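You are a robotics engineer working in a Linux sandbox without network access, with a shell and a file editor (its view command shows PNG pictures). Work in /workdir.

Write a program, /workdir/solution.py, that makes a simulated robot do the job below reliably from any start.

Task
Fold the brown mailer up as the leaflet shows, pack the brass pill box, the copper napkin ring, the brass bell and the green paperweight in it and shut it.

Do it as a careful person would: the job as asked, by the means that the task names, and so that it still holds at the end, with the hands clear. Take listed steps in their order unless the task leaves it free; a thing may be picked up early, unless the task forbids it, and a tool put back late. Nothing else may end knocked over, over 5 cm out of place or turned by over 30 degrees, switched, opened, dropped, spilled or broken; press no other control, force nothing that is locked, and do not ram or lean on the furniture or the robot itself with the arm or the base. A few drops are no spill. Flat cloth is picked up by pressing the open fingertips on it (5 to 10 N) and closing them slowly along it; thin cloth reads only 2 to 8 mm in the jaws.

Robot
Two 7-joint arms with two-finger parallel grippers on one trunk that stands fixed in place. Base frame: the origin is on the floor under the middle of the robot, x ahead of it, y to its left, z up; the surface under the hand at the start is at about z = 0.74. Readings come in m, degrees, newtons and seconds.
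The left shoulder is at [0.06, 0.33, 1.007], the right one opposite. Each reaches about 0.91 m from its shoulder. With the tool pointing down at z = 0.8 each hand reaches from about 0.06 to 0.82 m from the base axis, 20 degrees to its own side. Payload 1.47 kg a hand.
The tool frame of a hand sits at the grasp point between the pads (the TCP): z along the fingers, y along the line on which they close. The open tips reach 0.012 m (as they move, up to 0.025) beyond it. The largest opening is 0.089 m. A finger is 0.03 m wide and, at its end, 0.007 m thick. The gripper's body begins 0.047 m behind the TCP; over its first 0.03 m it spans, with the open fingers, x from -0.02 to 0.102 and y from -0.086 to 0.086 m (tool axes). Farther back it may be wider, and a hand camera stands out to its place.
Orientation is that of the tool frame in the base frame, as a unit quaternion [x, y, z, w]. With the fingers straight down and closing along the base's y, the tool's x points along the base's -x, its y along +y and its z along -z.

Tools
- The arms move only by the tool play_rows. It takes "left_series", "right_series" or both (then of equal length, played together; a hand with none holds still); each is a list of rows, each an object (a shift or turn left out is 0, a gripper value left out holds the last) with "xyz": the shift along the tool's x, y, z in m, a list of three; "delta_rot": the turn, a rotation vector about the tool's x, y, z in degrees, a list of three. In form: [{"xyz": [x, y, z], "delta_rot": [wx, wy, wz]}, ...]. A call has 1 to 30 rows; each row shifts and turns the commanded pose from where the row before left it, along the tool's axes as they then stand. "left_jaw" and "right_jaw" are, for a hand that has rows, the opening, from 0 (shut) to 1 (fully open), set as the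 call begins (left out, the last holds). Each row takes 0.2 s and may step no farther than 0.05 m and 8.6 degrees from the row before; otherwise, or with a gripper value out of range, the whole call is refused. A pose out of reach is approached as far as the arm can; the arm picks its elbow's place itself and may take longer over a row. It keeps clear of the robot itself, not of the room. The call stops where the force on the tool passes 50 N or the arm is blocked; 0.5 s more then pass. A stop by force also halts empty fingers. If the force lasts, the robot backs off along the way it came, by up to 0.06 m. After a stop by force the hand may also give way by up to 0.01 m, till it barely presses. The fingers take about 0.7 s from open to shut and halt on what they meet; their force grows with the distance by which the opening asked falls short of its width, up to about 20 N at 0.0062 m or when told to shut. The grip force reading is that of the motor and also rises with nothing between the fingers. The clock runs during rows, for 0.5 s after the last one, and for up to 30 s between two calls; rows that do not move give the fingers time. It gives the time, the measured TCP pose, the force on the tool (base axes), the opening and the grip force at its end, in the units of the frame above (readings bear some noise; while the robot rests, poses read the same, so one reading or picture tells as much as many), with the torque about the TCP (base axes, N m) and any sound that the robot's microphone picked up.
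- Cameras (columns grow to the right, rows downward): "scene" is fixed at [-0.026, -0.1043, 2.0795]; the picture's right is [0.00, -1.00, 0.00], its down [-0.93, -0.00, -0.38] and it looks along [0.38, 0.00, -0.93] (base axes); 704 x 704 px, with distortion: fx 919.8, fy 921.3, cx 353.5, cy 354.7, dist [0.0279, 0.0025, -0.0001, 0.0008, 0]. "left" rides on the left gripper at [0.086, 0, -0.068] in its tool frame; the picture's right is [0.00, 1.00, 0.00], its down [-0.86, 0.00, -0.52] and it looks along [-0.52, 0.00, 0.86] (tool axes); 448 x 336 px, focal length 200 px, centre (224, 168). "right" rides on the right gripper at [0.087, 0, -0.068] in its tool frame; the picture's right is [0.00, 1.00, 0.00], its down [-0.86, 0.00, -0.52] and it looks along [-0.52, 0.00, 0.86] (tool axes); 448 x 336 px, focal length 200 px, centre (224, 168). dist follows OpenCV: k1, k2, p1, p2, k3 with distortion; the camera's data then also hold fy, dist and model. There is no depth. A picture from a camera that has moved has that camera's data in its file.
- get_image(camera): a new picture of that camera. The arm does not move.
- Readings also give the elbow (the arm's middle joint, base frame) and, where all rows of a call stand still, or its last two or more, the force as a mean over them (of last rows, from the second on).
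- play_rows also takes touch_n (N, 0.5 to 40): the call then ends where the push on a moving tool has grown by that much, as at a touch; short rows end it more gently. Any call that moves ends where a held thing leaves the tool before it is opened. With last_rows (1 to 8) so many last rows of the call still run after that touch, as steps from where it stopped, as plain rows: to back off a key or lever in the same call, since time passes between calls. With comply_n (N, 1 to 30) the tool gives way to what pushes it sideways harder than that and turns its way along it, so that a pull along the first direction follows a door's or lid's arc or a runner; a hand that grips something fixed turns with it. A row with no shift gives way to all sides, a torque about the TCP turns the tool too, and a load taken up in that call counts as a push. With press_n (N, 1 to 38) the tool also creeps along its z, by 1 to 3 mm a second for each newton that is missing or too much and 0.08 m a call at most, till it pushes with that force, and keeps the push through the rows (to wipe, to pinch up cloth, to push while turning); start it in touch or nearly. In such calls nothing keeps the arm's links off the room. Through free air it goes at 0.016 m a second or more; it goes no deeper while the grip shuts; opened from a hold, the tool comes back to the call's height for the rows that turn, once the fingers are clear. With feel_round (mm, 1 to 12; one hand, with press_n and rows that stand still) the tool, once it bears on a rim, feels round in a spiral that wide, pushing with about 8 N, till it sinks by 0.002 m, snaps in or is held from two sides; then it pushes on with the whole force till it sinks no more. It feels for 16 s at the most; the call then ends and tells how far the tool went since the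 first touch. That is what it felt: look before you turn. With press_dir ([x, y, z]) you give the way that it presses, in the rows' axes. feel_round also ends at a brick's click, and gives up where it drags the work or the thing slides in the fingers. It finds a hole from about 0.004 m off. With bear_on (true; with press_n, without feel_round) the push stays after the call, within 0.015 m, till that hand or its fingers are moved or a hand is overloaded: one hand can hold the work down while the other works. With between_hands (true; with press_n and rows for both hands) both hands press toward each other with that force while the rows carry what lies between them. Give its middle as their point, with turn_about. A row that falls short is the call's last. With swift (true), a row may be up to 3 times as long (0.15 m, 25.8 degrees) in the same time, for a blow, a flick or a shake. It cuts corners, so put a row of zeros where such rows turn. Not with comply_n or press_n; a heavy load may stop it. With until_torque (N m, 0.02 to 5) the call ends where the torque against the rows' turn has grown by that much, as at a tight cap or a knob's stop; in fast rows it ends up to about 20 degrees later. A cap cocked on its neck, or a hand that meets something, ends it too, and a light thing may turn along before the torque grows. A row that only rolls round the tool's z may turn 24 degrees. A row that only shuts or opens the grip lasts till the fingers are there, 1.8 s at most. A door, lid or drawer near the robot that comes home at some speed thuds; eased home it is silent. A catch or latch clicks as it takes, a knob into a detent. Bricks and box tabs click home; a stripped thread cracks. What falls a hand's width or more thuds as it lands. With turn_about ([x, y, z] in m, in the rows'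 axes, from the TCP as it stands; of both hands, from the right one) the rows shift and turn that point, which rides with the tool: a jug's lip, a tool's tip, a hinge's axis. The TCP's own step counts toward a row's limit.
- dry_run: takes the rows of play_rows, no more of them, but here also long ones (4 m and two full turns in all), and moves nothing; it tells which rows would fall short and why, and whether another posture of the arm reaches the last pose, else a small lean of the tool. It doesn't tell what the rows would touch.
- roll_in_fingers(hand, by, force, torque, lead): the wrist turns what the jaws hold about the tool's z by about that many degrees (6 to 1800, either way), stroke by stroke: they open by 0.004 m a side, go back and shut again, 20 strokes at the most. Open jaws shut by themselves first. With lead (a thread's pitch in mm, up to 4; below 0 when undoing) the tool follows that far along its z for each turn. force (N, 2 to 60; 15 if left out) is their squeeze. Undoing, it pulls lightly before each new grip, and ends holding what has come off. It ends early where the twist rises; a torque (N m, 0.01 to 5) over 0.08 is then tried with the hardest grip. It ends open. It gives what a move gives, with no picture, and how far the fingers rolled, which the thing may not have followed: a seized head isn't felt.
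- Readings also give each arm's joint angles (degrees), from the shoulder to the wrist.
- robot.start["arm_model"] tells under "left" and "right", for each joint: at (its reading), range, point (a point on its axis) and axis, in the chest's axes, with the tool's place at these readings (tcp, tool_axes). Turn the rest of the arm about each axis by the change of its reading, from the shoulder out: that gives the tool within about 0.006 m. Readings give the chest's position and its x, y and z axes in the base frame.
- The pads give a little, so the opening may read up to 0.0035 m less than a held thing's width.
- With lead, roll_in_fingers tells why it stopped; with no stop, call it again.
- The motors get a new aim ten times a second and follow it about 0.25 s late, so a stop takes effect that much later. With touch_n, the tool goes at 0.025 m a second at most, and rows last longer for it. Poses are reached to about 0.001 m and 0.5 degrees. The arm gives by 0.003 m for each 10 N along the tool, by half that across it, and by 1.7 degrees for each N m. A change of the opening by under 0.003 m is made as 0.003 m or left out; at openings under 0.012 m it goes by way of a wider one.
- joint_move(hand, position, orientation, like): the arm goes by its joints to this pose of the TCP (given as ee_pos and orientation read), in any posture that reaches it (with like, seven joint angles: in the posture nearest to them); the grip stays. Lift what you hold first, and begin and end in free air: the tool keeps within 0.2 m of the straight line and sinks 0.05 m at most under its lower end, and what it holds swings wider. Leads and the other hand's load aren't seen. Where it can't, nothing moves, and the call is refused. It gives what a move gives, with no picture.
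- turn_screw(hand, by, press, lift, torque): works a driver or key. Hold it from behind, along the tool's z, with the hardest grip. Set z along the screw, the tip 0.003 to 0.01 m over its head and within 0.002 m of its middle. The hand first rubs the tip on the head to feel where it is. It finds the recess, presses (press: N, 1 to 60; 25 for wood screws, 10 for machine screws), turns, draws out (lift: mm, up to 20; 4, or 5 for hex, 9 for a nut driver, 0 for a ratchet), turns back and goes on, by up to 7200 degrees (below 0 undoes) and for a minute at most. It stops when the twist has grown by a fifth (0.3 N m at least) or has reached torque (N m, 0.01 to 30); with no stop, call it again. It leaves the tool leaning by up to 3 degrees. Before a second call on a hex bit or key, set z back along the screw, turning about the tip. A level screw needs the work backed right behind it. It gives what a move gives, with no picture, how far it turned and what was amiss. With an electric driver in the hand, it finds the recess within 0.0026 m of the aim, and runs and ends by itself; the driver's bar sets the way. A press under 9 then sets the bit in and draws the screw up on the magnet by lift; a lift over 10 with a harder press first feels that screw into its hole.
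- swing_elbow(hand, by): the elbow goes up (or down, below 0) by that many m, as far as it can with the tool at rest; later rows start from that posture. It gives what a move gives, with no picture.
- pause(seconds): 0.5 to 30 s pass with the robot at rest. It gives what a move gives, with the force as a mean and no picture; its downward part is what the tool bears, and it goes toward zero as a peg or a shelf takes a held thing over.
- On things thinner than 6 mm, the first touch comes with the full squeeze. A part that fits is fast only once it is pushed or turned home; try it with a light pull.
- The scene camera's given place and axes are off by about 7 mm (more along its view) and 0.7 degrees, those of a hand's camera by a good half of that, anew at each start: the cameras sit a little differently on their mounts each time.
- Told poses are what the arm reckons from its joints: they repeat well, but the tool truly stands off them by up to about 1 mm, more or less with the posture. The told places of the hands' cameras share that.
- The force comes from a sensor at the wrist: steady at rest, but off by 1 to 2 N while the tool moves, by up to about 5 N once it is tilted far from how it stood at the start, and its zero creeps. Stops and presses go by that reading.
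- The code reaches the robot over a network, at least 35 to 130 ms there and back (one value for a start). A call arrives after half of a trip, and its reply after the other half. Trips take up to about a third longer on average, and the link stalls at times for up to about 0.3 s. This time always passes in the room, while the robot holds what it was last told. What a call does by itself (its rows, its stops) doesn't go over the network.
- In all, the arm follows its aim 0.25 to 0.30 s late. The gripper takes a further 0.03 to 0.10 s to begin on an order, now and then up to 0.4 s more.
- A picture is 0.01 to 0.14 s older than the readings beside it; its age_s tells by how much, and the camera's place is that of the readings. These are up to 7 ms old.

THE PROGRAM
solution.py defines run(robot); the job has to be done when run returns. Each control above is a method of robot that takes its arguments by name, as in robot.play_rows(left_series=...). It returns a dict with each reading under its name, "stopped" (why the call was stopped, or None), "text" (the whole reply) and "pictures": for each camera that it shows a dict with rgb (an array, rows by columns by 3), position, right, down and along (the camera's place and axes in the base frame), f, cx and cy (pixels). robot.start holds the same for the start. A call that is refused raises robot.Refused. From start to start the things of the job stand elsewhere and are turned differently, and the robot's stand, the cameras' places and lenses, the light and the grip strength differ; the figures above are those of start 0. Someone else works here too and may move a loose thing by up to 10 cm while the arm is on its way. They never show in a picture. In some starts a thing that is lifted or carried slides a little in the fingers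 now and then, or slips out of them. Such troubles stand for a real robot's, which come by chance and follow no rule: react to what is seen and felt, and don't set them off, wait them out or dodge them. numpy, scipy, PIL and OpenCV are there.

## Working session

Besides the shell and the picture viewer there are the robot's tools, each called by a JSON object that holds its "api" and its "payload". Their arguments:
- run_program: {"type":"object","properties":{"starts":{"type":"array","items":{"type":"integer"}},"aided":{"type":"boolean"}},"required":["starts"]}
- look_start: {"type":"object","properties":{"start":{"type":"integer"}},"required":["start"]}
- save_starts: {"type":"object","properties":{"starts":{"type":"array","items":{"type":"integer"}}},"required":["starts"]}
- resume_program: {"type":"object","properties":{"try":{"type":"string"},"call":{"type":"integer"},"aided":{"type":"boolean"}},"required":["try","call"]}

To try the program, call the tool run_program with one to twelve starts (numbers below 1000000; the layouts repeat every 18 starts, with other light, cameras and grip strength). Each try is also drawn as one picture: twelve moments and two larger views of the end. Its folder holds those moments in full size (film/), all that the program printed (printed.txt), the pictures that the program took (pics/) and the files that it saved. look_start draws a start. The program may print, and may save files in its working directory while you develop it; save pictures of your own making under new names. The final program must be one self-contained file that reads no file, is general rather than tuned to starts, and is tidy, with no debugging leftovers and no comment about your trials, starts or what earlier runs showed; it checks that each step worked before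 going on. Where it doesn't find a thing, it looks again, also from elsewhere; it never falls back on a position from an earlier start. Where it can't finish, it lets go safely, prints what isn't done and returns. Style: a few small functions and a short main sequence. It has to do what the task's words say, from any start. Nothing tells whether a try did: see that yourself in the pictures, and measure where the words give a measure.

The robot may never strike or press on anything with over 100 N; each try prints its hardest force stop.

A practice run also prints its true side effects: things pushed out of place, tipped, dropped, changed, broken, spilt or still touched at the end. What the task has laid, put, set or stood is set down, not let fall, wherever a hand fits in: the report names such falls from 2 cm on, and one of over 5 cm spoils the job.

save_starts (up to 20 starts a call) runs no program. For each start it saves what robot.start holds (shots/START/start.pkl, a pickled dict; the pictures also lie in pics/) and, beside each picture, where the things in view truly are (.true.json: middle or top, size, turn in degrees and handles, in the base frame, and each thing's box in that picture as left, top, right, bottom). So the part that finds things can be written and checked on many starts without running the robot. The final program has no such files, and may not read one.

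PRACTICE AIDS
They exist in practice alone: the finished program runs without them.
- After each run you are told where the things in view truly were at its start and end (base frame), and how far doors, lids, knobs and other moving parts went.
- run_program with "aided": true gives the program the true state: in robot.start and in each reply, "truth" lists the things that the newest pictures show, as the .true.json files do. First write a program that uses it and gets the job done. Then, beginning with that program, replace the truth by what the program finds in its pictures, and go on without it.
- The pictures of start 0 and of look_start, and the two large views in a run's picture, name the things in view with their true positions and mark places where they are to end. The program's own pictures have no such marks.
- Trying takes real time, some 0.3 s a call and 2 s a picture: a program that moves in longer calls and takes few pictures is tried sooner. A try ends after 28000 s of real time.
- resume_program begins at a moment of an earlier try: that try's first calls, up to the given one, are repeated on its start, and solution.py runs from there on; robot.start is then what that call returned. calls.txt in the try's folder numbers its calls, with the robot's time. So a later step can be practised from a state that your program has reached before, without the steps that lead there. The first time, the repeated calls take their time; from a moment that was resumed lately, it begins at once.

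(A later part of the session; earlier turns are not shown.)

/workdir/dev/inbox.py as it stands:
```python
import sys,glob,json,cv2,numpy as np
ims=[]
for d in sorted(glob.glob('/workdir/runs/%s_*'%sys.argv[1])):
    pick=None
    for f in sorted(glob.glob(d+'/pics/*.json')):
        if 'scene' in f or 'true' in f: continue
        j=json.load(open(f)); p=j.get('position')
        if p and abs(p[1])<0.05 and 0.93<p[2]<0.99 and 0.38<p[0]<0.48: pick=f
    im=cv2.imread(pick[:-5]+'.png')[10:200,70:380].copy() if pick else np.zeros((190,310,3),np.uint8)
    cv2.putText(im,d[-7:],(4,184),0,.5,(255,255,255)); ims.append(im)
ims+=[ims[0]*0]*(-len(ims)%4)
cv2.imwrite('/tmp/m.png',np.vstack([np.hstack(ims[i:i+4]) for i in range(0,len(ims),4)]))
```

{"api": "run_program", "payload": {"starts": [68,69,70,71,72,73,76,78,81,83]}}

```text
start 68: the program ran to its end; ended at 760 s after 493 calls; force stops 0; side effects: none; picture: runs/108_start68/film.png
truly, at the start (base frame, m): brown mailer middle [0.409, -0.005, 0.741], turned -90.0 degrees; brass pill box middle [0.638, 0.195, 0.751], turned 88.0 degrees; brown mailer inside top [0.413, -0.005, 0.743], turned -90.0 degrees; copper napkin ring middle [0.369, 0.322, 0.753], turned -49.0 degrees; brass bell middle [0.583, -0.387, 0.756], turned -3.0 degrees; green paperweight middle [0.589, -0.281, 0.749], turned -90.0 degrees; brown mailer left wall top middle [0.408, 0.15, 0.741], turned to 0.0 degrees (shut 90.0, open 0.0); brown mailer left inner wall middle [0.408, 0.182, 0.741], turned to 0.0 degrees (shut 90.0, open 0.0); brown mailer left outer wall middle [0.409, 0.117, 0.741], turned to -0.0 degrees (shut 90.0, open 0.0); brown mailer left back ear middle [0.495, 0.112, 0.741], turned to 0.0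 degrees (shut 90.0, open 0.0); brown mailer left front ear middle [0.322, 0.11, 0.741], turned to -0.0 degrees (shut 90.0, open 0.0); brown mailer left lid wing middle [0.584, 0.1, 0.741], turned to 0.0 degrees (shut 90.0, open 0.0); brown mailer right inner wall middle [0.411, -0.192, 0.741], turned to 0.0 degrees (shut 90.0, open 0.0); brown mailer back wall middle [0.498, -0.004, 0.741], turned to -0.0 degrees (shut 90.0, open 0.0); brown mailer right wall top middle [0.411, -0.16, 0.741], turned to 0.0 degrees (shut 90.0, open 0.0); brown mailer right outer wall middle [0.41, -0.128, 0.741], turned to -0.0 degrees (shut 90.0, open 0.0)
truly, at the end (base frame, m): brown mailer left wall top middle [0.509, 0.088, 0.8], turned to 88.2 degrees (shut 90.0, open 0.0); brown mailer right wall top middle [0.516, -0.092, 0.8], turned to 87.7 degrees (shut 90.0, open 0.0); brown mailer left lid wing middle [0.508, 0.08, 0.778], turned to 90.5 degrees (shut 90.0, open 0.0); brown mailer left outer wall middle [0.508, 0.092, 0.771], turned to 89.5 degrees (shut 90.0, open 0.0); brown mailer right lid wing middle [0.515, -0.084, 0.778], turned to 88.9 degrees (shut 90.0, open 0.0); brown mailer right outer wall middle [0.517, -0.095, 0.771], turned to 89.5 degrees (shut 90.0, open 0.0); brown mailer left inner wall middle [0.509, 0.085, 0.771], turned to 91.1 degrees (shut 90.0, open 0.0); brown mailer right inner wall middle [0.516, -0.088, 0.771], turned to 91.6 degrees (shut 90.0, open 0.0); brown mailer lid middle [0.513, -0.002, 0.799], turned to 89.4 degrees (shut 90.0, open 0.0); brown mailer tuck flap middle [0.456, -0.004, 0.773], turned to 90.2 degrees (shut 90.0, open 0.0); brown mailer front wall middle [0.453, -0.004, 0.77], turned to 89.1 degrees (shut 90.0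, open 0.0); brown mailer back wall middle [0.571, 0.001, 0.771], turned to 91.2 degrees (shut 90.0, open 0.0); leaflet middle [0.812, -0.331, 0.873], turned -97.0 degrees
truly, parts that move: brown mailer left wall top turns from 90 (shut) to 0 (open) degrees: 0 at the start, 0 to 99.5 on the way, 88.2 at the end; brown mailer left inner wall turns from 90 (shut) to 0 (open) degrees: 0 at the start, 0 to 108.6 on the way, 91.1 at the end; brown mailer left outer wall turns from 90 (shut) to 0 (open) degrees: -0 at the start, -0 to 90.4 on the way, 89.5 at the end; brown mailer left back ear turns from 90 (shut) to 0 (open) degrees: 0 at the start, 0 to 167.8 on the way, 89.5 at the end; brown mailer left front ear turns from 90 (shut) to 0 (open) degrees: -0 at the start, -0 to 172 on the way, 89.5 at the end; brown mailer left lid wing turns from 90 (shut) to 0 (open) degrees: 0 at the start, -4.1 to 172 on the way, 90.5 at the end; brown mailer right inner wall turns from 90 (shut) to 0 (open) degrees: 0 at the start, 0 to 110.3 on the way, 91.6 at the end; brown mailer back wall turns from 90 (shut) to 0 (open) degrees: -0 at the start, -0.1 to 91.3 on the way, 91.2 at the end
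The mailer is folded, packed and shut.

start 69: the program ran to its end; ended at 890 s after 570 calls; force stops 0; side effects: none; picture: runs/108_start69/film.png
truly, at the start (base frame, m): brown mailer middle [0.62, 0.057, 0.741], turned 135.0 degrees; brass pill box middle [0.683, 0.246, 0.751], turned -56.0 degrees; brown mailer inside top [0.617, 0.054, 0.743], turned 135.0 degrees; copper napkin ring middle [0.443, 0.297, 0.753], turned -7.0 degrees; brass bell middle [0.672, -0.246, 0.756], turned 26.0 degrees; green paperweight middle [0.522, -0.268, 0.749], turned -24.0 degrees; brown mailer tuck flap middle [0.439, -0.126, 0.741], turned to -0.0 degrees (shut 90.0, open 0.0); brown mailer right inner wall middle [0.487, 0.188, 0.741], turned to 0.0 degrees (shut 90.0, open 0.0); brown mailer right wall top middle [0.51, 0.166, 0.741], turned to 0.0 degrees (shut 90.0, open 0.0); brown mailer right outer wall middle [0.533, 0.143, 0.741], turned to -0.0 degrees (shut 90.0, open 0.0); brown mailer lid middle [0.497, -0.067, 0.741], turned to -0.0 degrees (shut 90.0, open 0.0); brown mailer right back ear middle [0.476, 0.077, 0.741], turned to 0.0 degrees (shut 90.0, open 0.0); brown mailer left lid wing middle [0.57, -0.141, 0.741], turned to 0.0 degrees (shut 90.0, open 0.0); brown mailer right front ear middle [0.598, 0.2, 0.741], turned to -0.0 degrees (shut 90.0, open 0.0); brown mailer right lid wing middle [0.423, 0.005, 0.741], turned to 0.0 degrees (shut 90.0, open 0.0); brown mailer back wall middle [0.558, -0.006, 0.741], turned to -0.0 degrees (shut 90.0, open 0.0)
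truly, at the end (base frame, m): brown mailer left wall top middle [0.517, 0.09, 0.8], turned to 89.5 degrees (shut 90.0, open 0.0); brown mailer right wall top middle [0.525, -0.091, 0.8], turned to 88.6 degrees (shut 90.0, open 0.0); brown mailer left lid wing middle [0.517, 0.081, 0.777], turned to 90.8 degrees (shut 90.0, open 0.0); brown mailer left outer wall middle [0.517, 0.093, 0.771], turned to 89.5 degrees (shut 90.0, open 0.0); brown mailer right lid wing middle [0.524, -0.083, 0.777], turned to 88.9 degrees (shut 90.0, open 0.0); brown mailer right outer wall middle [0.525, -0.094, 0.771], turned to 89.5 degrees (shut 90.0, open 0.0); brown mailer left inner wall middle [0.518, 0.086, 0.771], turned to 89.8 degrees (shut 90.0, open 0.0); brown mailer right inner wall middle [0.525, -0.087, 0.771], turned to 90.7 degrees (shut 90.0, open 0.0); brown mailer lid middle [0.522, -0.001, 0.799], turned to 89.7 degrees (shut 90.0, open 0.0); brown mailer tuck flap middle [0.465, -0.003, 0.772], turned to 89.9 degrees (shut 90.0, open 0.0); brown mailer front wall middle [0.462, -0.003, 0.77], turned to 89.1 degrees (shut 90.0, open 0.0); brown mailer back wall middle [0.58, 0.002, 0.771], turned to 91.2 degrees (shut 90.0, open 0.0); leaflet middle [0.859, -0.322, 0.873], turned -95.0 degrees
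truly, parts that move: brown mailer tuck flap turns from 90 (shut) to 0 (open) degrees: -0 at the start, -0.3 to 115.8 on the way, 89.9 at the end; brown mailer right inner wall turns from 90 (shut) to 0 (open) degrees: 0 at the start, 0 to 110 on the way, 90.7 at the end; brown mailer right wall top turns from 90 (shut) to 0 (open) degrees: 0 at the start, -0.5 to 99.4 on the way, 88.6 at the end; brown mailer right outer wall turns from 90 (shut) to 0 (open) degrees: -0 at the start, -0 to 90.4 on the way, 89.5 at the end; brown mailer lid turns from 90 (shut) to 0 (open) degrees: -0 at the start, -3.3 to 89.7 on the way, 89.7 at the end; brown mailer right back ear turns from 90 (shut) to 0 (open) degrees: 0 at the start, 0 to 168.7 on the way, 89.5 at the end; brown mailer left lid wing turns from 90 (shut) to 0 (open) degrees: 0 at the start, -4.2 to 172 on the way, 90.8 at the end; brown mailer right front ear turns from 90 (shut) to 0 (open) degrees: -0 at the start, -0.1 to 172 on the way, 89.5 at the end
The mailer is folded, packed and shut.

start 70: the program ran to its end; ended at 867 s after 572 calls; force stops 0; side effects: none; picture: runs/108_start70/film.png
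truly, at the start (base frame, m): brown mailer middle [0.629, -0.071, 0.741], turned 14.0 degrees; brass pill box middle [0.548, 0.292, 0.751], turned 102.0 degrees; brown mailer inside top [0.628, -0.067, 0.743], turned 14.0 degrees; copper napkin ring middle [0.478, 0.223, 0.753], turned 103.0 degrees; brass bell middle [0.72, -0.236, 0.756], turned 151.0 degrees; green paperweight middle [0.541, -0.31, 0.749], turned 168.0 degrees; brown mailer tuck flap middle [0.568, 0.179, 0.741], turned to -0.0 degrees (shut 90.0, open 0.0); brown mailer left lid wing middle [0.487, 0.075, 0.741], turned to 0.0 degrees (shut 90.0, open 0.0); brown mailer lid middle [0.587, 0.099, 0.741], turned to -0.0 degrees (shut 90.0, open 0.0); brown mailer left back ear middle [0.495, -0.014, 0.741], turned to 0.0 degrees (shut 90.0, open 0.0); brown mailer right lid wing middle [0.687, 0.124, 0.741], turned to 0.0 degrees (shut 90.0, open 0.0); brown mailer back wall middle [0.608, 0.015, 0.741], turned to -0.0 degrees (shut 90.0, open 0.0); brown mailer left inner wall middle [0.447, -0.115, 0.741], turned to 0.0 degrees (shut 90.0, open 0.0); brown mailer left wall top middle [0.478, -0.108, 0.741], turned to 0.0 degrees (shut 90.0, open 0.0); brown mailer left front ear middle [0.536, -0.183, 0.741], turned to -0.0 degrees (shut 90.0, open 0.0); brown mailer left outer wall middle [0.51, -0.1, 0.741], turned to -0.0 degrees (shut 90.0, open 0.0)
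truly, at the end (base frame, m): brown mailer left wall top middle [0.519, 0.092, 0.8], turned to 88.8 degrees (shut 90.0, open 0.0); brown mailer right wall top middle [0.53, -0.088, 0.8], turned to 88.6 degrees (shut 90.0, open 0.0); brown mailer left lid wing middle [0.519, 0.084, 0.777], turned to 90.2 degrees (shut 90.0, open 0.0); brown mailer left outer wall middle [0.519, 0.095, 0.771], turned to 89.5 degrees (shut 90.0, open 0.0); brown mailer right lid wing middle [0.529, -0.08, 0.777], turned to 90.1 degrees (shut 90.0, open 0.0); brown mailer left inner wall middle [0.52, 0.088, 0.771], turned to 90.5 degrees (shut 90.0, open 0.0); brown mailer right outer wall middle [0.53, -0.092, 0.771], turned to 89.5 degrees (shut 90.0, open 0.0); brown mailer right inner wall middle [0.529, -0.084, 0.771], turned to 90.7 degrees (shut 90.0, open 0.0); brown mailer lid middle [0.525, 0.002, 0.799], turned to 89.7 degrees (shut 90.0, open 0.0); brown mailer tuck flap middle [0.468, -0.001, 0.772], turned to 89.9 degrees (shut 90.0, open 0.0); brown mailer front wall middle [0.465, -0.002, 0.77], turned to 89.1 degrees (shut 90.0, open 0.0); brown mailer back wall middle [0.583, 0.005, 0.771], turned to 91.3 degrees (shut 90.0, open 0.0)
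truly, parts that move: brown mailer tuck flap turns from 90 (shut) to 0 (open) degrees: -0 at the start, -0.3 to 115.3 on the way, 89.9 at the end; brown mailer left lid wing turns from 90 (shut) to 0 (open) degrees: 0 at the start, -4.1 to 172 on the way, 90.2 at the end; brown mailer lid turns from 90 (shut) to 0 (open) degrees: -0 at the start, -2 to 89.7 on the way, 89.7 at the end; brown mailer left back ear turns from 90 (shut) to 0 (open) degrees: 0 at the start, 0 to 167.3 on the way, 89.5 at the end; brown mailer right lid wing turns from 90 (shut) to 0 (open) degrees: 0 at the start, -7.1 to 172 on the way, 90.1 at the end; brown mailer back wall turns from 90 (shut) to 0 (open) degrees: -0 at the start, -0.1 to 91.3 on the way, 91.3 at the end; brown mailer left inner wall turns from 90 (shut) to 0 (open) degrees: 0 at the start, 0 to 105.3 on the way, 90.5 at the end; brown mailer left wall top turns from 90 (shut) to 0 (open) degrees: 0 at the start, 0 to 99.6 on the way, 88.8 at the end
The mailer is folded, packed and shut.

start 71: the program ran to its end; ended at 816 s after 527 calls; force stops 0; side effects: none; picture: runs/108_start71/film.png
truly, at the start (base frame, m): brown mailer middle [0.475, -0.036, 0.741], turned -85.0 degrees; brass pill box middle [0.407, 0.306, 0.751], turned 72.0 degrees; brown mailer inside top [0.479, -0.036, 0.743], turned -85.0 degrees; copper napkin ring middle [0.607, 0.298, 0.753], turned 92.0 degrees; brass bell middle [0.394, -0.298, 0.756], turned -61.0 degrees; green paperweight middle [0.634, -0.183, 0.749], turned 23.0 degrees; brown mailer left inner wall middle [0.459, 0.15, 0.741], turned to 0.0 degrees (shut 90.0, open 0.0); brown mailer left wall top middle [0.461, 0.118, 0.741], turned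 to 0.0 degrees (shut 90.0, open 0.0); brown mailer left back ear middle [0.551, 0.087, 0.741], turned to 0.0 degrees (shut 90.0, open 0.0); brown mailer left outer wall middle [0.464, 0.086, 0.741], turned to -0.0 degrees (shut 90.0, open 0.0); brown mailer left lid wing middle [0.641, 0.082, 0.741], turned to 0.0 degrees (shut 90.0, open 0.0); brown mailer left front ear middle [0.378, 0.072, 0.741], turned to -0.0 degrees (shut 90.0, open 0.0); brown mailer back wall middle [0.563, -0.029, 0.741], turned to -0.0 degrees (shut 90.0, open 0.0); brown mailer right front ear middle [0.398, -0.16, 0.741], turned to -0.0 degrees (shut 90.0, open 0.0); brown mailer front wall middle [0.387, -0.044, 0.741], turned to 0.0 degrees (shut 90.0, open 0.0); brown mailer lid middle [0.649, -0.021, 0.741], turned to -0.0 degrees (shut 90.0, open 0.0)
truly, at the end (base frame, m): brown mailer left wall top middle [0.513, 0.088, 0.799], turned to 91.6 degrees (shut 90.0, open 0.0); brown mailer right wall top middle [0.522, -0.092, 0.8], turned to 90.2 degrees (shut 90.0, open 0.0); brown mailer left lid wing middle [0.513, 0.08, 0.778], turned to 90.6 degrees (shut 90.0, open 0.0); brown mailer left outer wall middle [0.513, 0.092, 0.771], turned to 89.5 degrees (shut 90.0, open 0.0); brown mailer right lid wing middle [0.521, -0.084, 0.778], turned to 90.1 degrees (shut 90.0, open 0.0); brown mailer right outer wall middle [0.522, -0.095, 0.771], turned to 89.5 degrees (shut 90.0, open 0.0); brown mailer left inner wall middle [0.514, 0.085, 0.771], turned to 87.7 degrees (shut 90.0, open 0.0); brown mailer right inner wall middle [0.521, -0.088, 0.771], turned to 89.1 degrees (shut 90.0, open 0.0); brown mailer lid middle [0.518, -0.002, 0.799], turned to 89.2 degrees (shut 90.0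, open 0.0); brown mailer tuck flap middle [0.461, -0.004, 0.773], turned to 90.4 degrees (shut 90.0, open 0.0); brown mailer front wall middle [0.458, -0.004, 0.77], turned to 89.1 degrees (shut 90.0, open 0.0); brown mailer back wall middle [0.576, 0.001, 0.771], turned to 91.2 degrees (shut 90.0, open 0.0); leaflet middle [0.83, -0.317, 0.873], turned -93.0 degrees
truly, parts that move: brown mailer left inner wall turns from 90 (shut) to 0 (open) degrees: 0 at the start, 0 to 98.7 on the way, 87.7 at the end; brown mailer left wall top turns from 90 (shut) to 0 (open) degrees: 0 at the start, 0 to 99.4 on the way, 91.6 at the end; brown mailer left back ear turns from 90 (shut) to 0 (open) degrees: 0 at the start, 0 to 168.2 on the way, 89.5 at the end; brown mailer left outer wall turns from 90 (shut) to 0 (open) degrees: -0 at the start, -0 to 90.4 on the way, 89.5 at the end; brown mailer left lid wing turns from 90 (shut) to 0 (open) degrees: 0 at the start, -4.3 to 172 on the way, 90.6 at the end; brown mailer left front ear turns from 90 (shut) to 0 (open) degrees: -0 at the start, -0 to 172 on the way, 89.5 at the end; brown mailer back wall turns from 90 (shut) to 0 (open) degrees: -0 at the start, -0.1 to 91.3 on the way, 91.2 at the end; brown mailer right front ear turns from 90 (shut) to 0 (open) degrees: -0 at the start, -0 to 172 on the way, 89.5 at the end
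The mailer is folded, packed and shut.

start 72: the program ran to its end; ended at 842 s after 551 calls; force stops 0; side effects: none; picture: runs/108_start72/film.png
truly, at the start (base frame, m): brown mailer middle [0.401, -0.052, 0.741], turned -106.0 degrees; brass pill box middle [0.395, 0.271, 0.751], turned 98.0 degrees; brown mailer inside top [0.405, -0.053, 0.743], turned -106.0 degrees; copper napkin ring middle [0.628, 0.167, 0.753], turned 48.0 degrees; brass bell middle [0.435, -0.343, 0.756], turned -148.0 degrees; green paperweight middle [0.519, -0.374, 0.749], turned -49.0 degrees; brown mailer left wall top middle [0.442, 0.097, 0.741], turned to 0.0 degrees (shut 90.0, open 0.0); brown mailer left inner wall middle [0.451, 0.128, 0.741], turned to 0.0 degrees (shut 90.0, open 0.0); brown mailer left outer wall middle [0.434, 0.066, 0.741], turned to -0.0 degrees (shut 90.0, open 0.0); brown mailer left back ear middle [0.515, 0.037, 0.741], turned to 0.0 degrees (shut 90.0, open 0.0); brown mailer left front ear middle [0.348, 0.083, 0.741], turned to -0.0 degrees (shut 90.0, open 0.0); brown mailer right inner wall middle [0.35, -0.231, 0.741], turned to 0.0 degrees (shut 90.0, open 0.0); brown mailer right wall top middle [0.359, -0.201, 0.741], turned to 0.0 degrees (shut 90.0, open 0.0); brown mailer right back ear middle [0.453, -0.187, 0.741], turned to 0.0 degrees (shut 90.0, open 0.0); brown mailer right outer wall middle [0.368, -0.17, 0.741], turned to -0.0 degrees (shut 90.0, open 0.0); brown mailer left lid wing middle [0.598, 0.001, 0.741], turned to 0.0 degrees (shut 90.0, open 0.0)
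truly, at the end (base frame, m): brown mailer middle [0.514, 0.003, 0.741], turned -86.0 degrees; brown mailer left wall top middle [0.508, 0.093, 0.8], turned to 88.2 degrees (shut 90.0, open 0.0); brown mailer right wall top middle [0.52, -0.087, 0.8], turned to 87.8 degrees (shut 90.0, open 0.0); brown mailer left lid wing middle [0.508, 0.085, 0.778], turned to 88.9 degrees (shut 90.0, open 0.0); brown mailer left outer wall middle [0.508, 0.096, 0.771], turned to 89.5 degrees (shut 90.0, open 0.0); brown mailer right lid wing middle [0.519, -0.079, 0.778], turned to 90.3 degrees (shut 90.0, open 0.0); brown mailer left inner wall middle [0.508, 0.089, 0.771], turned to 91.1 degrees (shut 90.0, open 0.0); brown mailer right outer wall middle [0.52, -0.091, 0.771], turned to 89.5 degrees (shut 90.0, open 0.0); brown mailer right inner wall middle [0.52, -0.084, 0.771], turned to 91.5 degrees (shut 90.0, open 0.0); brown mailer lid middle [0.514, 0.003, 0.799], turned to 89.2 degrees (shut 90.0, open 0.0); brown mailer tuck flap middle [0.458, -0.001, 0.773], turned to 90.4 degrees (shut 90.0, open 0.0); brown mailer front wall middle [0.455, -0.001, 0.77], turned to 89.1 degrees (shut 90.0, open 0.0); brown mailer back wall middle [0.572, 0.007, 0.771], turned to 91.3 degrees (shut 90.0, open 0.0); leaflet middle [0.807, -0.374, 0.873], turned -106.0 degrees
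truly, parts that move: brown mailer left wall top turns from 90 (shut) to 0 (open) degrees: 0 at the start, 0 to 99.6 on the way, 88.2 at the end; brown mailer left inner wall turns from 90 (shut) to 0 (open) degrees: 0 at the start, 0 to 107.3 on the way, 91.1 at the end; brown mailer left outer wall turns from 90 (shut) to 0 (open) degrees: -0 at the start, -0 to 90.4 on the way, 89.5 at the end; brown mailer left back ear turns from 90 (shut) to 0 (open) degrees: 0 at the start, 0 to 167.2 on the way, 89.5 at the end; brown mailer left front ear turns from 90 (shut) to 0 (open) degrees: -0 at the start, -0 to 172 on the way, 89.5 at the end; brown mailer right inner wall turns from 90 (shut) to 0 (open) degrees: 0 at the start, 0 to 108.9 on the way, 91.5 at the end; brown mailer right wall top turns from 90 (shut) to 0 (open) degrees: 0 at the start, -0.1 to 99.8 on the way, 87.8 at the end; brown mailer right back ear turns from 90 (shut) to 0 (open) degrees: 0 at the start, 0 to 166.8 on the way, 89.5 at the end
pack_one: a ware slipped out of the fingers
The mailer is folded, packed and shut.

start 73: the program ran to its end; ended at 900 s after 561 calls; force stops 0; side effects: none; picture: runs/108_start73/film.png
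truly, at the start (base frame, m): brown mailer middle [0.448, -0.049, 0.741], turned -95.0 degrees; brass pill box middle [0.457, 0.248, 0.751], turned 2.0 degrees; brown mailer inside top [0.452, -0.05, 0.743], turned -95.0 degrees; copper napkin ring middle [0.759, 0.166, 0.753], turned -126.0 degrees; brass bell middle [0.566, -0.3, 0.756], turned -64.0 degrees; green paperweight middle [0.57, -0.21, 0.749], turned 159.0 degrees; brown mailer left inner wall middle [0.464, 0.137, 0.741], turned to 0.0 degrees (shut 90.0, open 0.0); brown mailer left wall top middle [0.461, 0.105, 0.741], turned to 0.0 degrees (shut 90.0, open 0.0); brown mailer left outer wall middle [0.458, 0.073, 0.741], turned to -0.0 degrees (shut 90.0, open 0.0); brown mailer left front ear middle [0.371, 0.074, 0.741], turned to -0.0 degrees (shut 90.0, open 0.0); brown mailer left back ear middle [0.544, 0.059, 0.741], turned to 0.0 degrees (shut 90.0, open 0.0); brown mailer right inner wall middle [0.433, -0.235, 0.741], turned to 0.0 degrees (shut 90.0, open 0.0); brown mailer right wall top middle [0.435, -0.204, 0.741], turned to 0.0 degrees (shut 90.0, open 0.0); brown mailer left lid wing middle [0.632, 0.039, 0.741], turned to 0.0 degrees (shut 90.0, open 0.0); brown mailer right outer wall middle [0.438, -0.171, 0.741], turned to -0.0 degrees (shut 90.0, open 0.0); brown mailer right front ear middle [0.352, -0.158, 0.741], turned to -0.0 degrees (shut 90.0, open 0.0)
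truly, at the end (base frame, m): brown mailer middle [0.511, -0.002, 0.741], turned -89.0 degrees; brown mailer left wall top middle [0.509, 0.088, 0.8], turned to 88.8 degrees (shut 90.0, open 0.0); brown mailer right wall top middle [0.513, -0.092, 0.799], turned to 90.8 degrees (shut 90.0, open 0.0); brown mailer left lid wing middle [0.508, 0.08, 0.777], turned to 91.0 degrees (shut 90.0, open 0.0); brown mailer left outer wall middle [0.509, 0.092, 0.771], turned to 89.5 degrees (shut 90.0, open 0.0); brown mailer right lid wing middle [0.512, -0.084, 0.777], turned to 90.3 degrees (shut 90.0, open 0.0); brown mailer right outer wall middle [0.513, -0.095, 0.771], turned to 89.5 degrees (shut 90.0, open 0.0); brown mailer left inner wall middle [0.509, 0.084, 0.771], turned to 90.5 degrees (shut 90.0, open 0.0); brown mailer right inner wall middle [0.513, -0.088, 0.771], turned to 88.4 degrees (shut 90.0, open 0.0); brown mailer lid middle [0.511, -0.002, 0.798], turned to 89.9 degrees (shut 90.0, open 0.0); brown mailer tuck flap middle [0.454, -0.003, 0.772], turned to 89.7 degrees (shut 90.0, open 0.0); brown mailer front wall middle [0.451, -0.003, 0.77], turned to 89.1 degrees (shut 90.0, open 0.0); brown mailer back wall middle [0.569, -0.001, 0.771], turned to 91.3 degrees (shut 90.0, open 0.0); leaflet middle [0.813, -0.21, 0.873], turned -96.0 degrees
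truly, parts that move: brown mailer left inner wall turns from 90 (shut) to 0 (open) degrees: 0 at the start, 0 to 108.3 on the way, 90.5 at the end; brown mailer left wall top turns from 90 (shut) to 0 (open) degrees: 0 at the start, 0 to 99.6 on the way, 88.8 at the end; brown mailer left outer wall turns from 90 (shut) to 0 (open) degrees: -0 at the start, -0 to 90.4 on the way, 89.5 at the end; brown mailer left front ear turns from 90 (shut) to 0 (open) degrees: -0 at the start, -0 to 172 on the way, 89.5 at the end; brown mailer left back ear turns from 90 (shut) to 0 (open) degrees: 0 at the start, 0 to 166.5 on the way, 89.5 at the end; brown mailer right inner wall turns from 90 (shut) to 0 (open) degrees: 0 at the start, 0 to 99.2 on the way, 88.4 at the end; brown mailer right wall top turns from 90 (shut) to 0 (open) degrees: 0 at the start, -0.1 to 99.6 on the way, 90.8 at the end; brown mailer left lid wing turns from 90 (shut) to 0 (open) degrees: 0 at the start, -4.2 to 172 on the way, 91 at the end
pack_one: a ware is not where it was
The mailer is folded, packed and shut.

start 76: the program ran to its end; ended at 862 s after 532 calls; force stops 0; side effects: none; picture: runs/108_start76/film.png
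truly, at the start (base frame, m): brown mailer middle [0.479, -0.027, 0.741], turned 16.0 degrees; brass pill box middle [0.412, 0.369, 0.751], turned 113.0 degrees; brown mailer inside top [0.478, -0.023, 0.743], turned 16.0 degrees; copper napkin ring middle [0.738, 0.095, 0.753], turned -118.0 degrees; brass bell middle [0.49, -0.242, 0.756], turned -176.0 degrees; green paperweight middle [0.314, -0.187, 0.749], turned -12.0 degrees; brown mailer tuck flap middle [0.408, 0.22, 0.741], turned to -0.0 degrees (shut 90.0, open 0.0); brown mailer lid middle [0.431, 0.141, 0.741], turned to -0.0 degrees (shut 90.0, open 0.0); brown mailer right lid wing middle [0.53, 0.17, 0.741], turned to 0.0 degrees (shut 90.0, open 0.0); brown mailer left lid wing middle [0.331, 0.114, 0.741], turned to 0.0 degrees (shut 90.0, open 0.0); brown mailer back wall middle [0.455, 0.058, 0.741], turned to -0.0 degrees (shut 90.0, open 0.0); brown mailer left front ear middle [0.391, -0.142, 0.741], turned to -0.0 degrees (shut 90.0, open 0.0); brown mailer right back ear middle [0.567, 0.088, 0.741], turned to 0.0 degrees (shut 90.0, open 0.0); brown mailer left back ear middle [0.344, 0.025, 0.741], turned to 0.0 degrees (shut 90.0, open 0.0); brown mailer front wall middle [0.503, -0.111, 0.741], turned to 0.0 degrees (shut 90.0, open 0.0); brown mailer left outer wall middle [0.361, -0.061, 0.741], turned to -0.0 degrees (shut 90.0, open 0.0)
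truly, at the end (base frame, m): brown mailer left wall top middle [0.504, 0.096, 0.8], turned to 89.7 degrees (shut 90.0, open 0.0); brown mailer right wall top middle [0.514, -0.084, 0.8], turned to 88.9 degrees (shut 90.0, open 0.0); brown mailer left lid wing middle [0.503, 0.087, 0.777], turned to 91.9 degrees (shut 90.0, open 0.0); brown mailer left outer wall middle [0.503, 0.099, 0.771], turned to 89.5 degrees (shut 90.0, open 0.0); brown mailer right lid wing middle [0.513, -0.077, 0.777], turned to 88.9 degrees (shut 90.0, open 0.0); brown mailer left inner wall middle [0.504, 0.092, 0.771], turned to 89.6 degrees (shut 90.0, open 0.0); brown mailer right outer wall middle [0.514, -0.088, 0.771], turned to 89.5 degrees (shut 90.0, open 0.0); brown mailer right inner wall middle [0.513, -0.081, 0.771], turned to 90.4 degrees (shut 90.0, open 0.0); brown mailer lid middle [0.509, 0.006, 0.799], turned to 89.6 degrees (shut 90.0, open 0.0); brown mailer tuck flap middle [0.452, 0.002, 0.772], turned to 90.0 degrees (shut 90.0, open 0.0); brown mailer front wall middle [0.449, 0.002, 0.77], turned to 89.1 degrees (shut 90.0, open 0.0); brown mailer back wall middle [0.567, 0.009, 0.771], turned to 91.3 degrees (shut 90.0, open 0.0); leaflet middle [0.852, -0.198, 0.873], turned -89.0 degrees
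truly, parts that move: brown mailer tuck flap turns from 90 (shut) to 0 (open) degrees: -0 at the start, -0.5 to 116.2 on the way, 90 at the end; brown mailer lid turns from 90 (shut) to 0 (open) degrees: -0 at the start, -3.1 to 89.6 on the way, 89.6 at the end; brown mailer right lid wing turns from 90 (shut) to 0 (open) degrees: 0 at the start, -6.5 to 172 on the way, 88.9 at the end; brown mailer left lid wing turns from 90 (shut) to 0 (open) degrees: 0 at the start, -4.5 to 172 on the way, 91.9 at the end; brown mailer back wall turns from 90 (shut) to 0 (open) degrees: -0 at the start, -0.1 to 91.3 on the way, 91.3 at the end; brown mailer left front ear turns from 90 (shut) to 0 (open) degrees: -0 at the start, -0.1 to 172 on the way, 89.5 at the end; brown mailer right back ear turns from 90 (shut) to 0 (open) degrees: 0 at the start, 0 to 168.8 on the way, 89.5 at the end; brown mailer left back ear turns from 90 (shut) to 0 (open) degrees: 0 at the start, 0 to 167.5 on the way, 89.5 at the end
The mailer is folded, packed and shut.

start 78: the program ran to its end; ended at 834 s after 520 calls; force stops 0; side effects: none; picture: runs/108_start78/film.png
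truly, at the start (base frame, m): brown mailer middle [0.47, -0.044, 0.741], turned -79.0 degrees; brass pill box middle [0.466, 0.224, 0.751], turned -125.0 degrees; brown mailer inside top [0.474, -0.043, 0.743], turned -79.0 degrees; copper napkin ring middle [0.555, 0.22, 0.753], turned -91.0 degrees; brass bell middle [0.437, -0.351, 0.756], turned 24.0 degrees; green paperweight middle [0.639, -0.302, 0.749], turned 136.0 degrees; brown mailer right front ear middle [0.408, -0.175, 0.741], turned to -0.0 degrees (shut 90.0, open 0.0); brown mailer right wall top middle [0.501, -0.196, 0.741], turned to 0.0 degrees (shut 90.0, open 0.0); brown mailer right inner wall middle [0.507, -0.227, 0.741], turned to 0.0 degrees (shut 90.0, open 0.0); brown mailer right outer wall middle [0.494, -0.164, 0.741], turned to -0.0 degrees (shut 90.0, open 0.0); brown mailer front wall middle [0.384, -0.061, 0.741], turned to 0.0 degrees (shut 90.0, open 0.0); brown mailer left inner wall middle [0.433, 0.139, 0.741], turned to 0.0 degrees (shut 90.0, open 0.0); brown mailer left wall top middle [0.44, 0.108, 0.741], turned to 0.0 degrees (shut 90.0, open 0.0); brown mailer left front ear middle [0.362, 0.053, 0.741], turned to -0.0 degrees (shut 90.0, open 0.0); brown mailer right back ear middle [0.578, -0.141, 0.741], turned to 0.0 degrees (shut 90.0, open 0.0); brown mailer left outer wall middle [0.446, 0.076, 0.741], turned to -0.0 degrees (shut 90.0, open 0.0)
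truly, at the end (base frame, m): brown mailer middle [0.515, -0.002, 0.741], turned -88.0 degrees; brown mailer left wall top middle [0.512, 0.089, 0.8], turned to 89.8 degrees (shut 90.0, open 0.0); brown mailer right wall top middle [0.517, -0.092, 0.8], turned to 89.0 degrees (shut 90.0, open 0.0); brown mailer left lid wing middle [0.511, 0.081, 0.778], turned to 88.9 degrees (shut 90.0, open 0.0); brown mailer right lid wing middle [0.516, -0.083, 0.778], turned to 91.0 degrees (shut 90.0, open 0.0); brown mailer left outer wall middle [0.512, 0.092, 0.771], turned to 89.5 degrees (shut 90.0, open 0.0); brown mailer right outer wall middle [0.517, -0.095, 0.771], turned to 89.5 degrees (shut 90.0, open 0.0); brown mailer left inner wall middle [0.512, 0.085, 0.771], turned to 89.5 degrees (shut 90.0, open 0.0); brown mailer right inner wall middle [0.517, -0.088, 0.771], turned to 90.3 degrees (shut 90.0, open 0.0); brown mailer lid middle [0.515, -0.002, 0.8], turned to 88.7 degrees (shut 90.0, open 0.0); brown mailer tuck flap middle [0.458, -0.003, 0.774], turned to 90.9 degrees (shut 90.0, open 0.0); brown mailer front wall middle [0.455, -0.003, 0.77], turned to 89.1 degrees (shut 90.0, open 0.0); brown mailer back wall middle [0.573, 0.0, 0.771], turned to 91.2 degrees (shut 90.0, open 0.0); leaflet middle [0.866, -0.22, 0.873], turned -93.0 degrees
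truly, parts that move: brown mailer right front ear turns from 90 (shut) to 0 (open) degrees: -0 at the start, -0.1 to 171.9 on the way, 89.5 at the end; brown mailer right wall top turns from 90 (shut) to 0 (open) degrees: 0 at the start, -0.2 to 99.8 on the way, 89 at the end; brown mailer right inner wall turns from 90 (shut) to 0 (open) degrees: 0 at the start, 0 to 104.4 on the way, 90.3 at the end; brown mailer right outer wall turns from 90 (shut) to 0 (open) degrees: -0 at the start, -0.1 to 90.4 on the way, 89.5 at the end; brown mailer front wall turns from 90 (shut) to 0 (open) degrees: 0 at the start, 0 to 89.8 on the way, 89.1 at the end; brown mailer left inner wall turns from 90 (shut) to 0 (open) degrees: 0 at the start, 0 to 100 on the way, 89.5 at the end; brown mailer left wall top turns from 90 (shut) to 0 (open) degrees: 0 at the start, 0 to 99.5 on the way, 89.8 at the end; brown mailer left front ear turns from 90 (shut) to 0 (open) degrees: -0 at the start, -0 to 172 on the way, 89.5 at the end
The mailer is folded, packed and shut.

start 81: the program ran to its end; ended at 846 s after 544 calls; force stops 0; side effects: none; picture: runs/108_start81/film.png
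truly, at the start (base frame, m): brown mailer middle [0.503, 0.032, 0.741], turned -90.0 degrees; brass pill box middle [0.368, 0.261, 0.751], turned -66.0 degrees; brown mailer inside top [0.507, 0.032, 0.743], turned -90.0 degrees; copper napkin ring middle [0.635, 0.288, 0.753], turned 90.0 degrees; brass bell middle [0.603, -0.317, 0.756], turned -58.0 degrees; green paperweight middle [0.495, -0.286, 0.749], turned -23.0 degrees; brown mailer right inner wall middle [0.504, -0.155, 0.741], turned to 0.0 degrees (shut 90.0, open 0.0); brown mailer right wall top middle [0.504, -0.123, 0.741], turned to 0.0 degrees (shut 90.0, open 0.0); brown mailer right outer wall middle [0.504, -0.091, 0.741], turned to -0.0 degrees (shut 90.0, open 0.0); brown mailer right back ear middle [0.591, -0.084, 0.741], turned to 0.0 degrees (shut 90.0, open 0.0); leaflet middle [0.798, -0.332, 0.873], turned -85.0 degrees; brown mailer right lid wing middle [0.68, -0.07, 0.741], turned to 0.0 degrees (shut 90.0, open 0.0); brown mailer right front ear middle [0.417, -0.085, 0.741], turned to -0.0 degrees (shut 90.0, open 0.0); brown mailer left front ear middle [0.416, 0.147, 0.741], turned to -0.0 degrees (shut 90.0, open 0.0); brown mailer left wall top middle [0.502, 0.186, 0.741], turned to 0.0 degrees (shut 90.0, open 0.0); brown mailer left outer wall middle [0.502, 0.154, 0.741], turned to -0.0 degrees (shut 90.0, open 0.0)
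truly, at the end (base frame, m): brown mailer left wall top middle [0.509, 0.083, 0.8], turned to 86.8 degrees (shut 90.0, open 0.0); brown mailer right wall top middle [0.512, -0.098, 0.8], turned to 85.7 degrees (shut 90.0, open 0.0); brown mailer left lid wing middle [0.509, 0.074, 0.777], turned to 90.6 degrees (shut 90.0, open 0.0); brown mailer right lid wing middle [0.511, -0.089, 0.777], turned to 90.4 degrees (shut 90.0, open 0.0); brown mailer left outer wall middle [0.509, 0.086, 0.771], turned to 89.5 degrees (shut 90.0, open 0.0); brown mailer right outer wall middle [0.512, -0.101, 0.771], turned to 89.5 degrees (shut 90.0, open 0.0); brown mailer left inner wall middle [0.509, 0.079, 0.771], turned to 92.5 degrees (shut 90.0, open 0.0); brown mailer right inner wall middle [0.512, -0.094, 0.772], turned to 93.5 degrees (shut 90.0, open 0.0); brown mailer lid middle [0.511, -0.008, 0.799], turned to 89.5 degrees (shut 90.0, open 0.0); brown mailer tuck flap middle [0.454, -0.008, 0.772], turned to 90.1 degrees (shut 90.0, open 0.0); brown mailer front wall middle [0.451, -0.008, 0.77], turned to 89.1 degrees (shut 90.0, open 0.0); brown mailer back wall middle [0.569, -0.007, 0.771], turned to 91.2 degrees (shut 90.0, open 0.0); leaflet middle [0.798, -0.332, 0.873], turned -85.0 degrees
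truly, parts that move: brown mailer right inner wall turns from 90 (shut) to 0 (open) degrees: 0 at the start, 0 to 111.2 on the way, 93.5 at the end; brown mailer right wall top turns from 90 (shut) to 0 (open) degrees: 0 at the start, -0.4 to 86.4 on the way, 85.7 at the end; brown mailer right outer wall turns from 90 (shut) to 0 (open) degrees: -0 at the start, -0 to 90.3 on the way, 89.5 at the end; brown mailer right back ear turns from 90 (shut) to 0 (open) degrees: 0 at the start, 0 to 168.8 on the way, 89.5 at the end; brown mailer right lid wing turns from 90 (shut) to 0 (open) degrees: 0 at the start, -9.8 to 172 on the way, 90.4 at the end; brown mailer right front ear turns from 90 (shut) to 0 (open) degrees: -0 at the start, -0 to 172 on the way, 89.5 at the end; brown mailer left front ear turns from 90 (shut) to 0 (open) degrees: -0 at the start, -0.1 to 172 on the way, 89.5 at the end; brown mailer left wall top turns from 90 (shut) to 0 (open) degrees: 0 at the start, 0 to 99.6 on the way, 86.8 at the end
clear_space: a ware is not where it was
The mailer is folded, packed and shut.

start 83: the program ran to its end; ended at 789 s after 502 calls; force stops 0; side effects: none; picture: runs/108_start83/film.png
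truly, at the start (base frame, m): brown mailer middle [0.367, 0.01, 0.741], turned -90.0 degrees; brass pill box middle [0.605, 0.221, 0.751], turned 147.0 degrees; brown mailer inside top [0.371, 0.01, 0.743], turned -90.0 degrees; copper napkin ring middle [0.496, 0.245, 0.753], turned -14.0 degrees; brass bell middle [0.344, -0.344, 0.756], turned 35.0 degrees; green paperweight middle [0.459, -0.334, 0.749], turned -57.0 degrees; brown mailer left back ear middle [0.453, 0.127, 0.741], turned to 0.0 degrees (shut 90.0, open 0.0); brown mailer left outer wall middle [0.366, 0.132, 0.741], turned to -0.0 degrees (shut 90.0, open 0.0); brown mailer left wall top middle [0.366, 0.165, 0.741], turned to 0.0 degrees (shut 90.0, open 0.0); brown mailer left inner wall middle [0.366, 0.197, 0.741], turned to 0.0 degrees (shut 90.0, open 0.0); brown mailer left lid wing middle [0.542, 0.114, 0.741], turned to 0.0 degrees (shut 90.0, open 0.0); brown mailer right inner wall middle [0.368, -0.177, 0.741], turned to 0.0 degrees (shut 90.0, open 0.0); brown mailer right wall top middle [0.368, -0.145, 0.741], turned to 0.0 degrees (shut 90.0, open 0.0); brown mailer right back ear middle [0.455, -0.106, 0.741], turned to 0.0 degrees (shut 90.0, open 0.0); brown mailer right outer wall middle [0.368, -0.113, 0.741], turned to -0.0 degrees (shut 90.0, open 0.0); brown mailer back wall middle [0.455, 0.011, 0.741], turned to -0.0 degrees (shut 90.0, open 0.0)
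truly, at the end (base frame, m): brown mailer left wall top middle [0.514, 0.097, 0.8], turned to 87.8 degrees (shut 90.0, open 0.0); brown mailer right wall top middle [0.519, -0.084, 0.799], turned to 91.5 degrees (shut 90.0, open 0.0); brown mailer left lid wing middle [0.513, 0.088, 0.778], turned to 90.7 degrees (shut 90.0, open 0.0); brown mailer left outer wall middle [0.514, 0.1, 0.771], turned to 89.5 degrees (shut 90.0, open 0.0); brown mailer right lid wing middle [0.518, -0.075, 0.778], turned to 90.5 degrees (shut 90.0, open 0.0); brown mailer right outer wall middle [0.519, -0.087, 0.771], turned to 89.5 degrees (shut 90.0, open 0.0); brown mailer left inner wall middle [0.514, 0.093, 0.771], turned to 91.5 degrees (shut 90.0, open 0.0); brown mailer right inner wall middle [0.519, -0.08, 0.771], turned to 87.8 degrees (shut 90.0, open 0.0); brown mailer lid middle [0.517, 0.007, 0.799], turned to 89.2 degrees (shut 90.0, open 0.0); brown mailer tuck flap middle [0.46, 0.005, 0.773], turned to 90.4 degrees (shut 90.0, open 0.0); brown mailer front wall middle [0.457, 0.005, 0.77], turned to 89.1 degrees (shut 90.0, open 0.0); brown mailer back wall middle [0.575, 0.008, 0.771], turned to 91.3 degrees (shut 90.0, open 0.0); leaflet middle [0.711, -0.344, 0.873], turned -92.0 degrees
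truly, parts that move: brown mailer left back ear turns from 90 (shut) to 0 (open) degrees: 0 at the start, 0 to 167.6 on the way, 89.5 at the end; brown mailer left outer wall turns from 90 (shut) to 0 (open) degrees: -0 at the start, -0 to 90.4 on the way, 89.5 at the end; brown mailer left wall top turns from 90 (shut) to 0 (open) degrees: 0 at the start, 0 to 99.4 on the way, 87.8 at the end; brown mailer left inner wall turns from 90 (shut) to 0 (open) degrees: 0 at the start, 0 to 109.7 on the way, 91.5 at the end; brown mailer left lid wing turns from 90 (shut) to 0 (open) degrees: 0 at the start, -4.3 to 169.4 on the way, 90.7 at the end; brown mailer right inner wall turns from 90 (shut) to 0 (open) degrees: 0 at the start, 0 to 110.4 on the way, 87.8 at the end; brown mailer right wall top turns from 90 (shut) to 0 (open) degrees: 0 at the start, -0.1 to 99.6 on the way, 91.5 at the end; brown mailer right back ear turns from 90 (shut) to 0 (open) degrees: 0 at the start, 0 to 167.5 on the way, 89.5 at the end
The mailer is folded, packed and shut.
```

```bash
cd /workdir; n=$(ls runs | tail -1 | cut -c1-3); echo $n; python3 dev/inbox.py $n
```

```text
108
```

View /tmp/m.png

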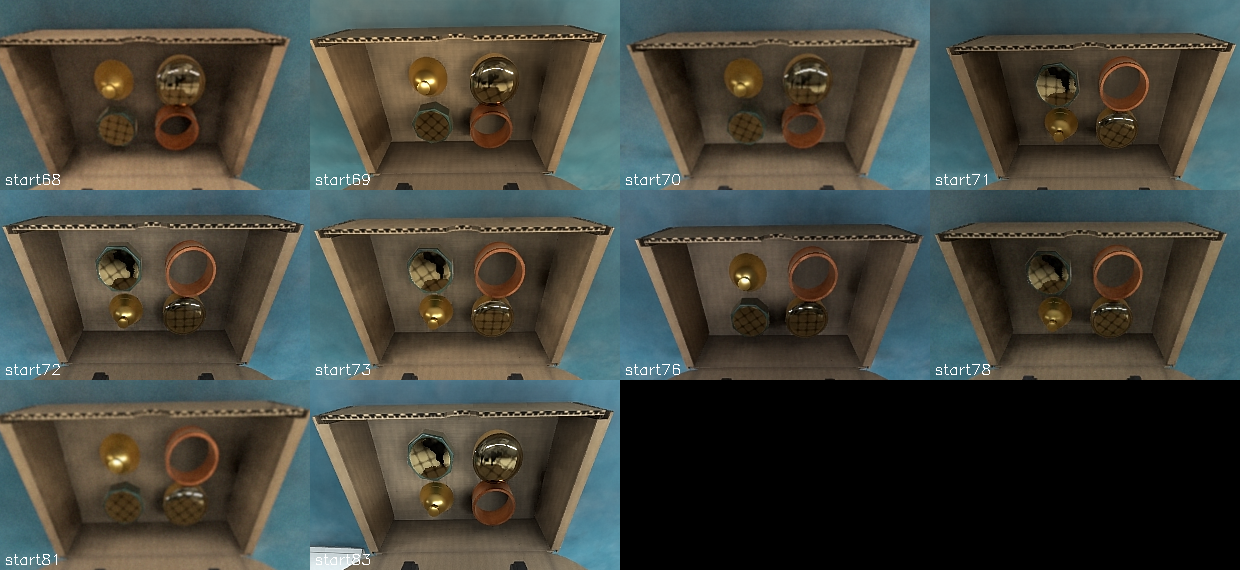

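```bash
cd /workdir && cmp solution.py runs/108_start68/solution.py && echo same; python3 -m py_compile solution.py && echo compiles; wc solution.py; grep -nE "open\(|imwrite|truth|np\.load|pickle|\.save" solution.py; ls -d runs/108_*
```

```text
same
compiles
 1079  5979 48345 solution.py
runs/108_start68
runs/108_start69
runs/108_start70
runs/108_start71
runs/108_start72
runs/108_start73
runs/108_start76
runs/108_start78
runs/108_start81
runs/108_start83
```

```bash
cd /workdir && for d in runs/108_*; do echo "== $d"; tail -n 12 $d/printed.txt; done
```

```text
== runs/108_start68
The mailer is folded, packed and shut.
== runs/108_start69
The mailer is folded, packed and shut.
== runs/108_start70
The mailer is folded, packed and shut.
== runs/108_start71
The mailer is folded, packed and shut.
== runs/108_start72
pack_one: a ware slipped out of the fingers
The mailer is folded, packed and shut.
== runs/108_start73
pack_one: a ware is not where it was
The mailer is folded, packed and shut.
== runs/108_start76
The mailer is folded, packed and shut.
== runs/108_start78
The mailer is folded, packed and shut.
== runs/108_start81
clear_space: a ware is not where it was
The mailer is folded, packed and shut.
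== runs/108_start83
The mailer is folded, packed and shut.
```

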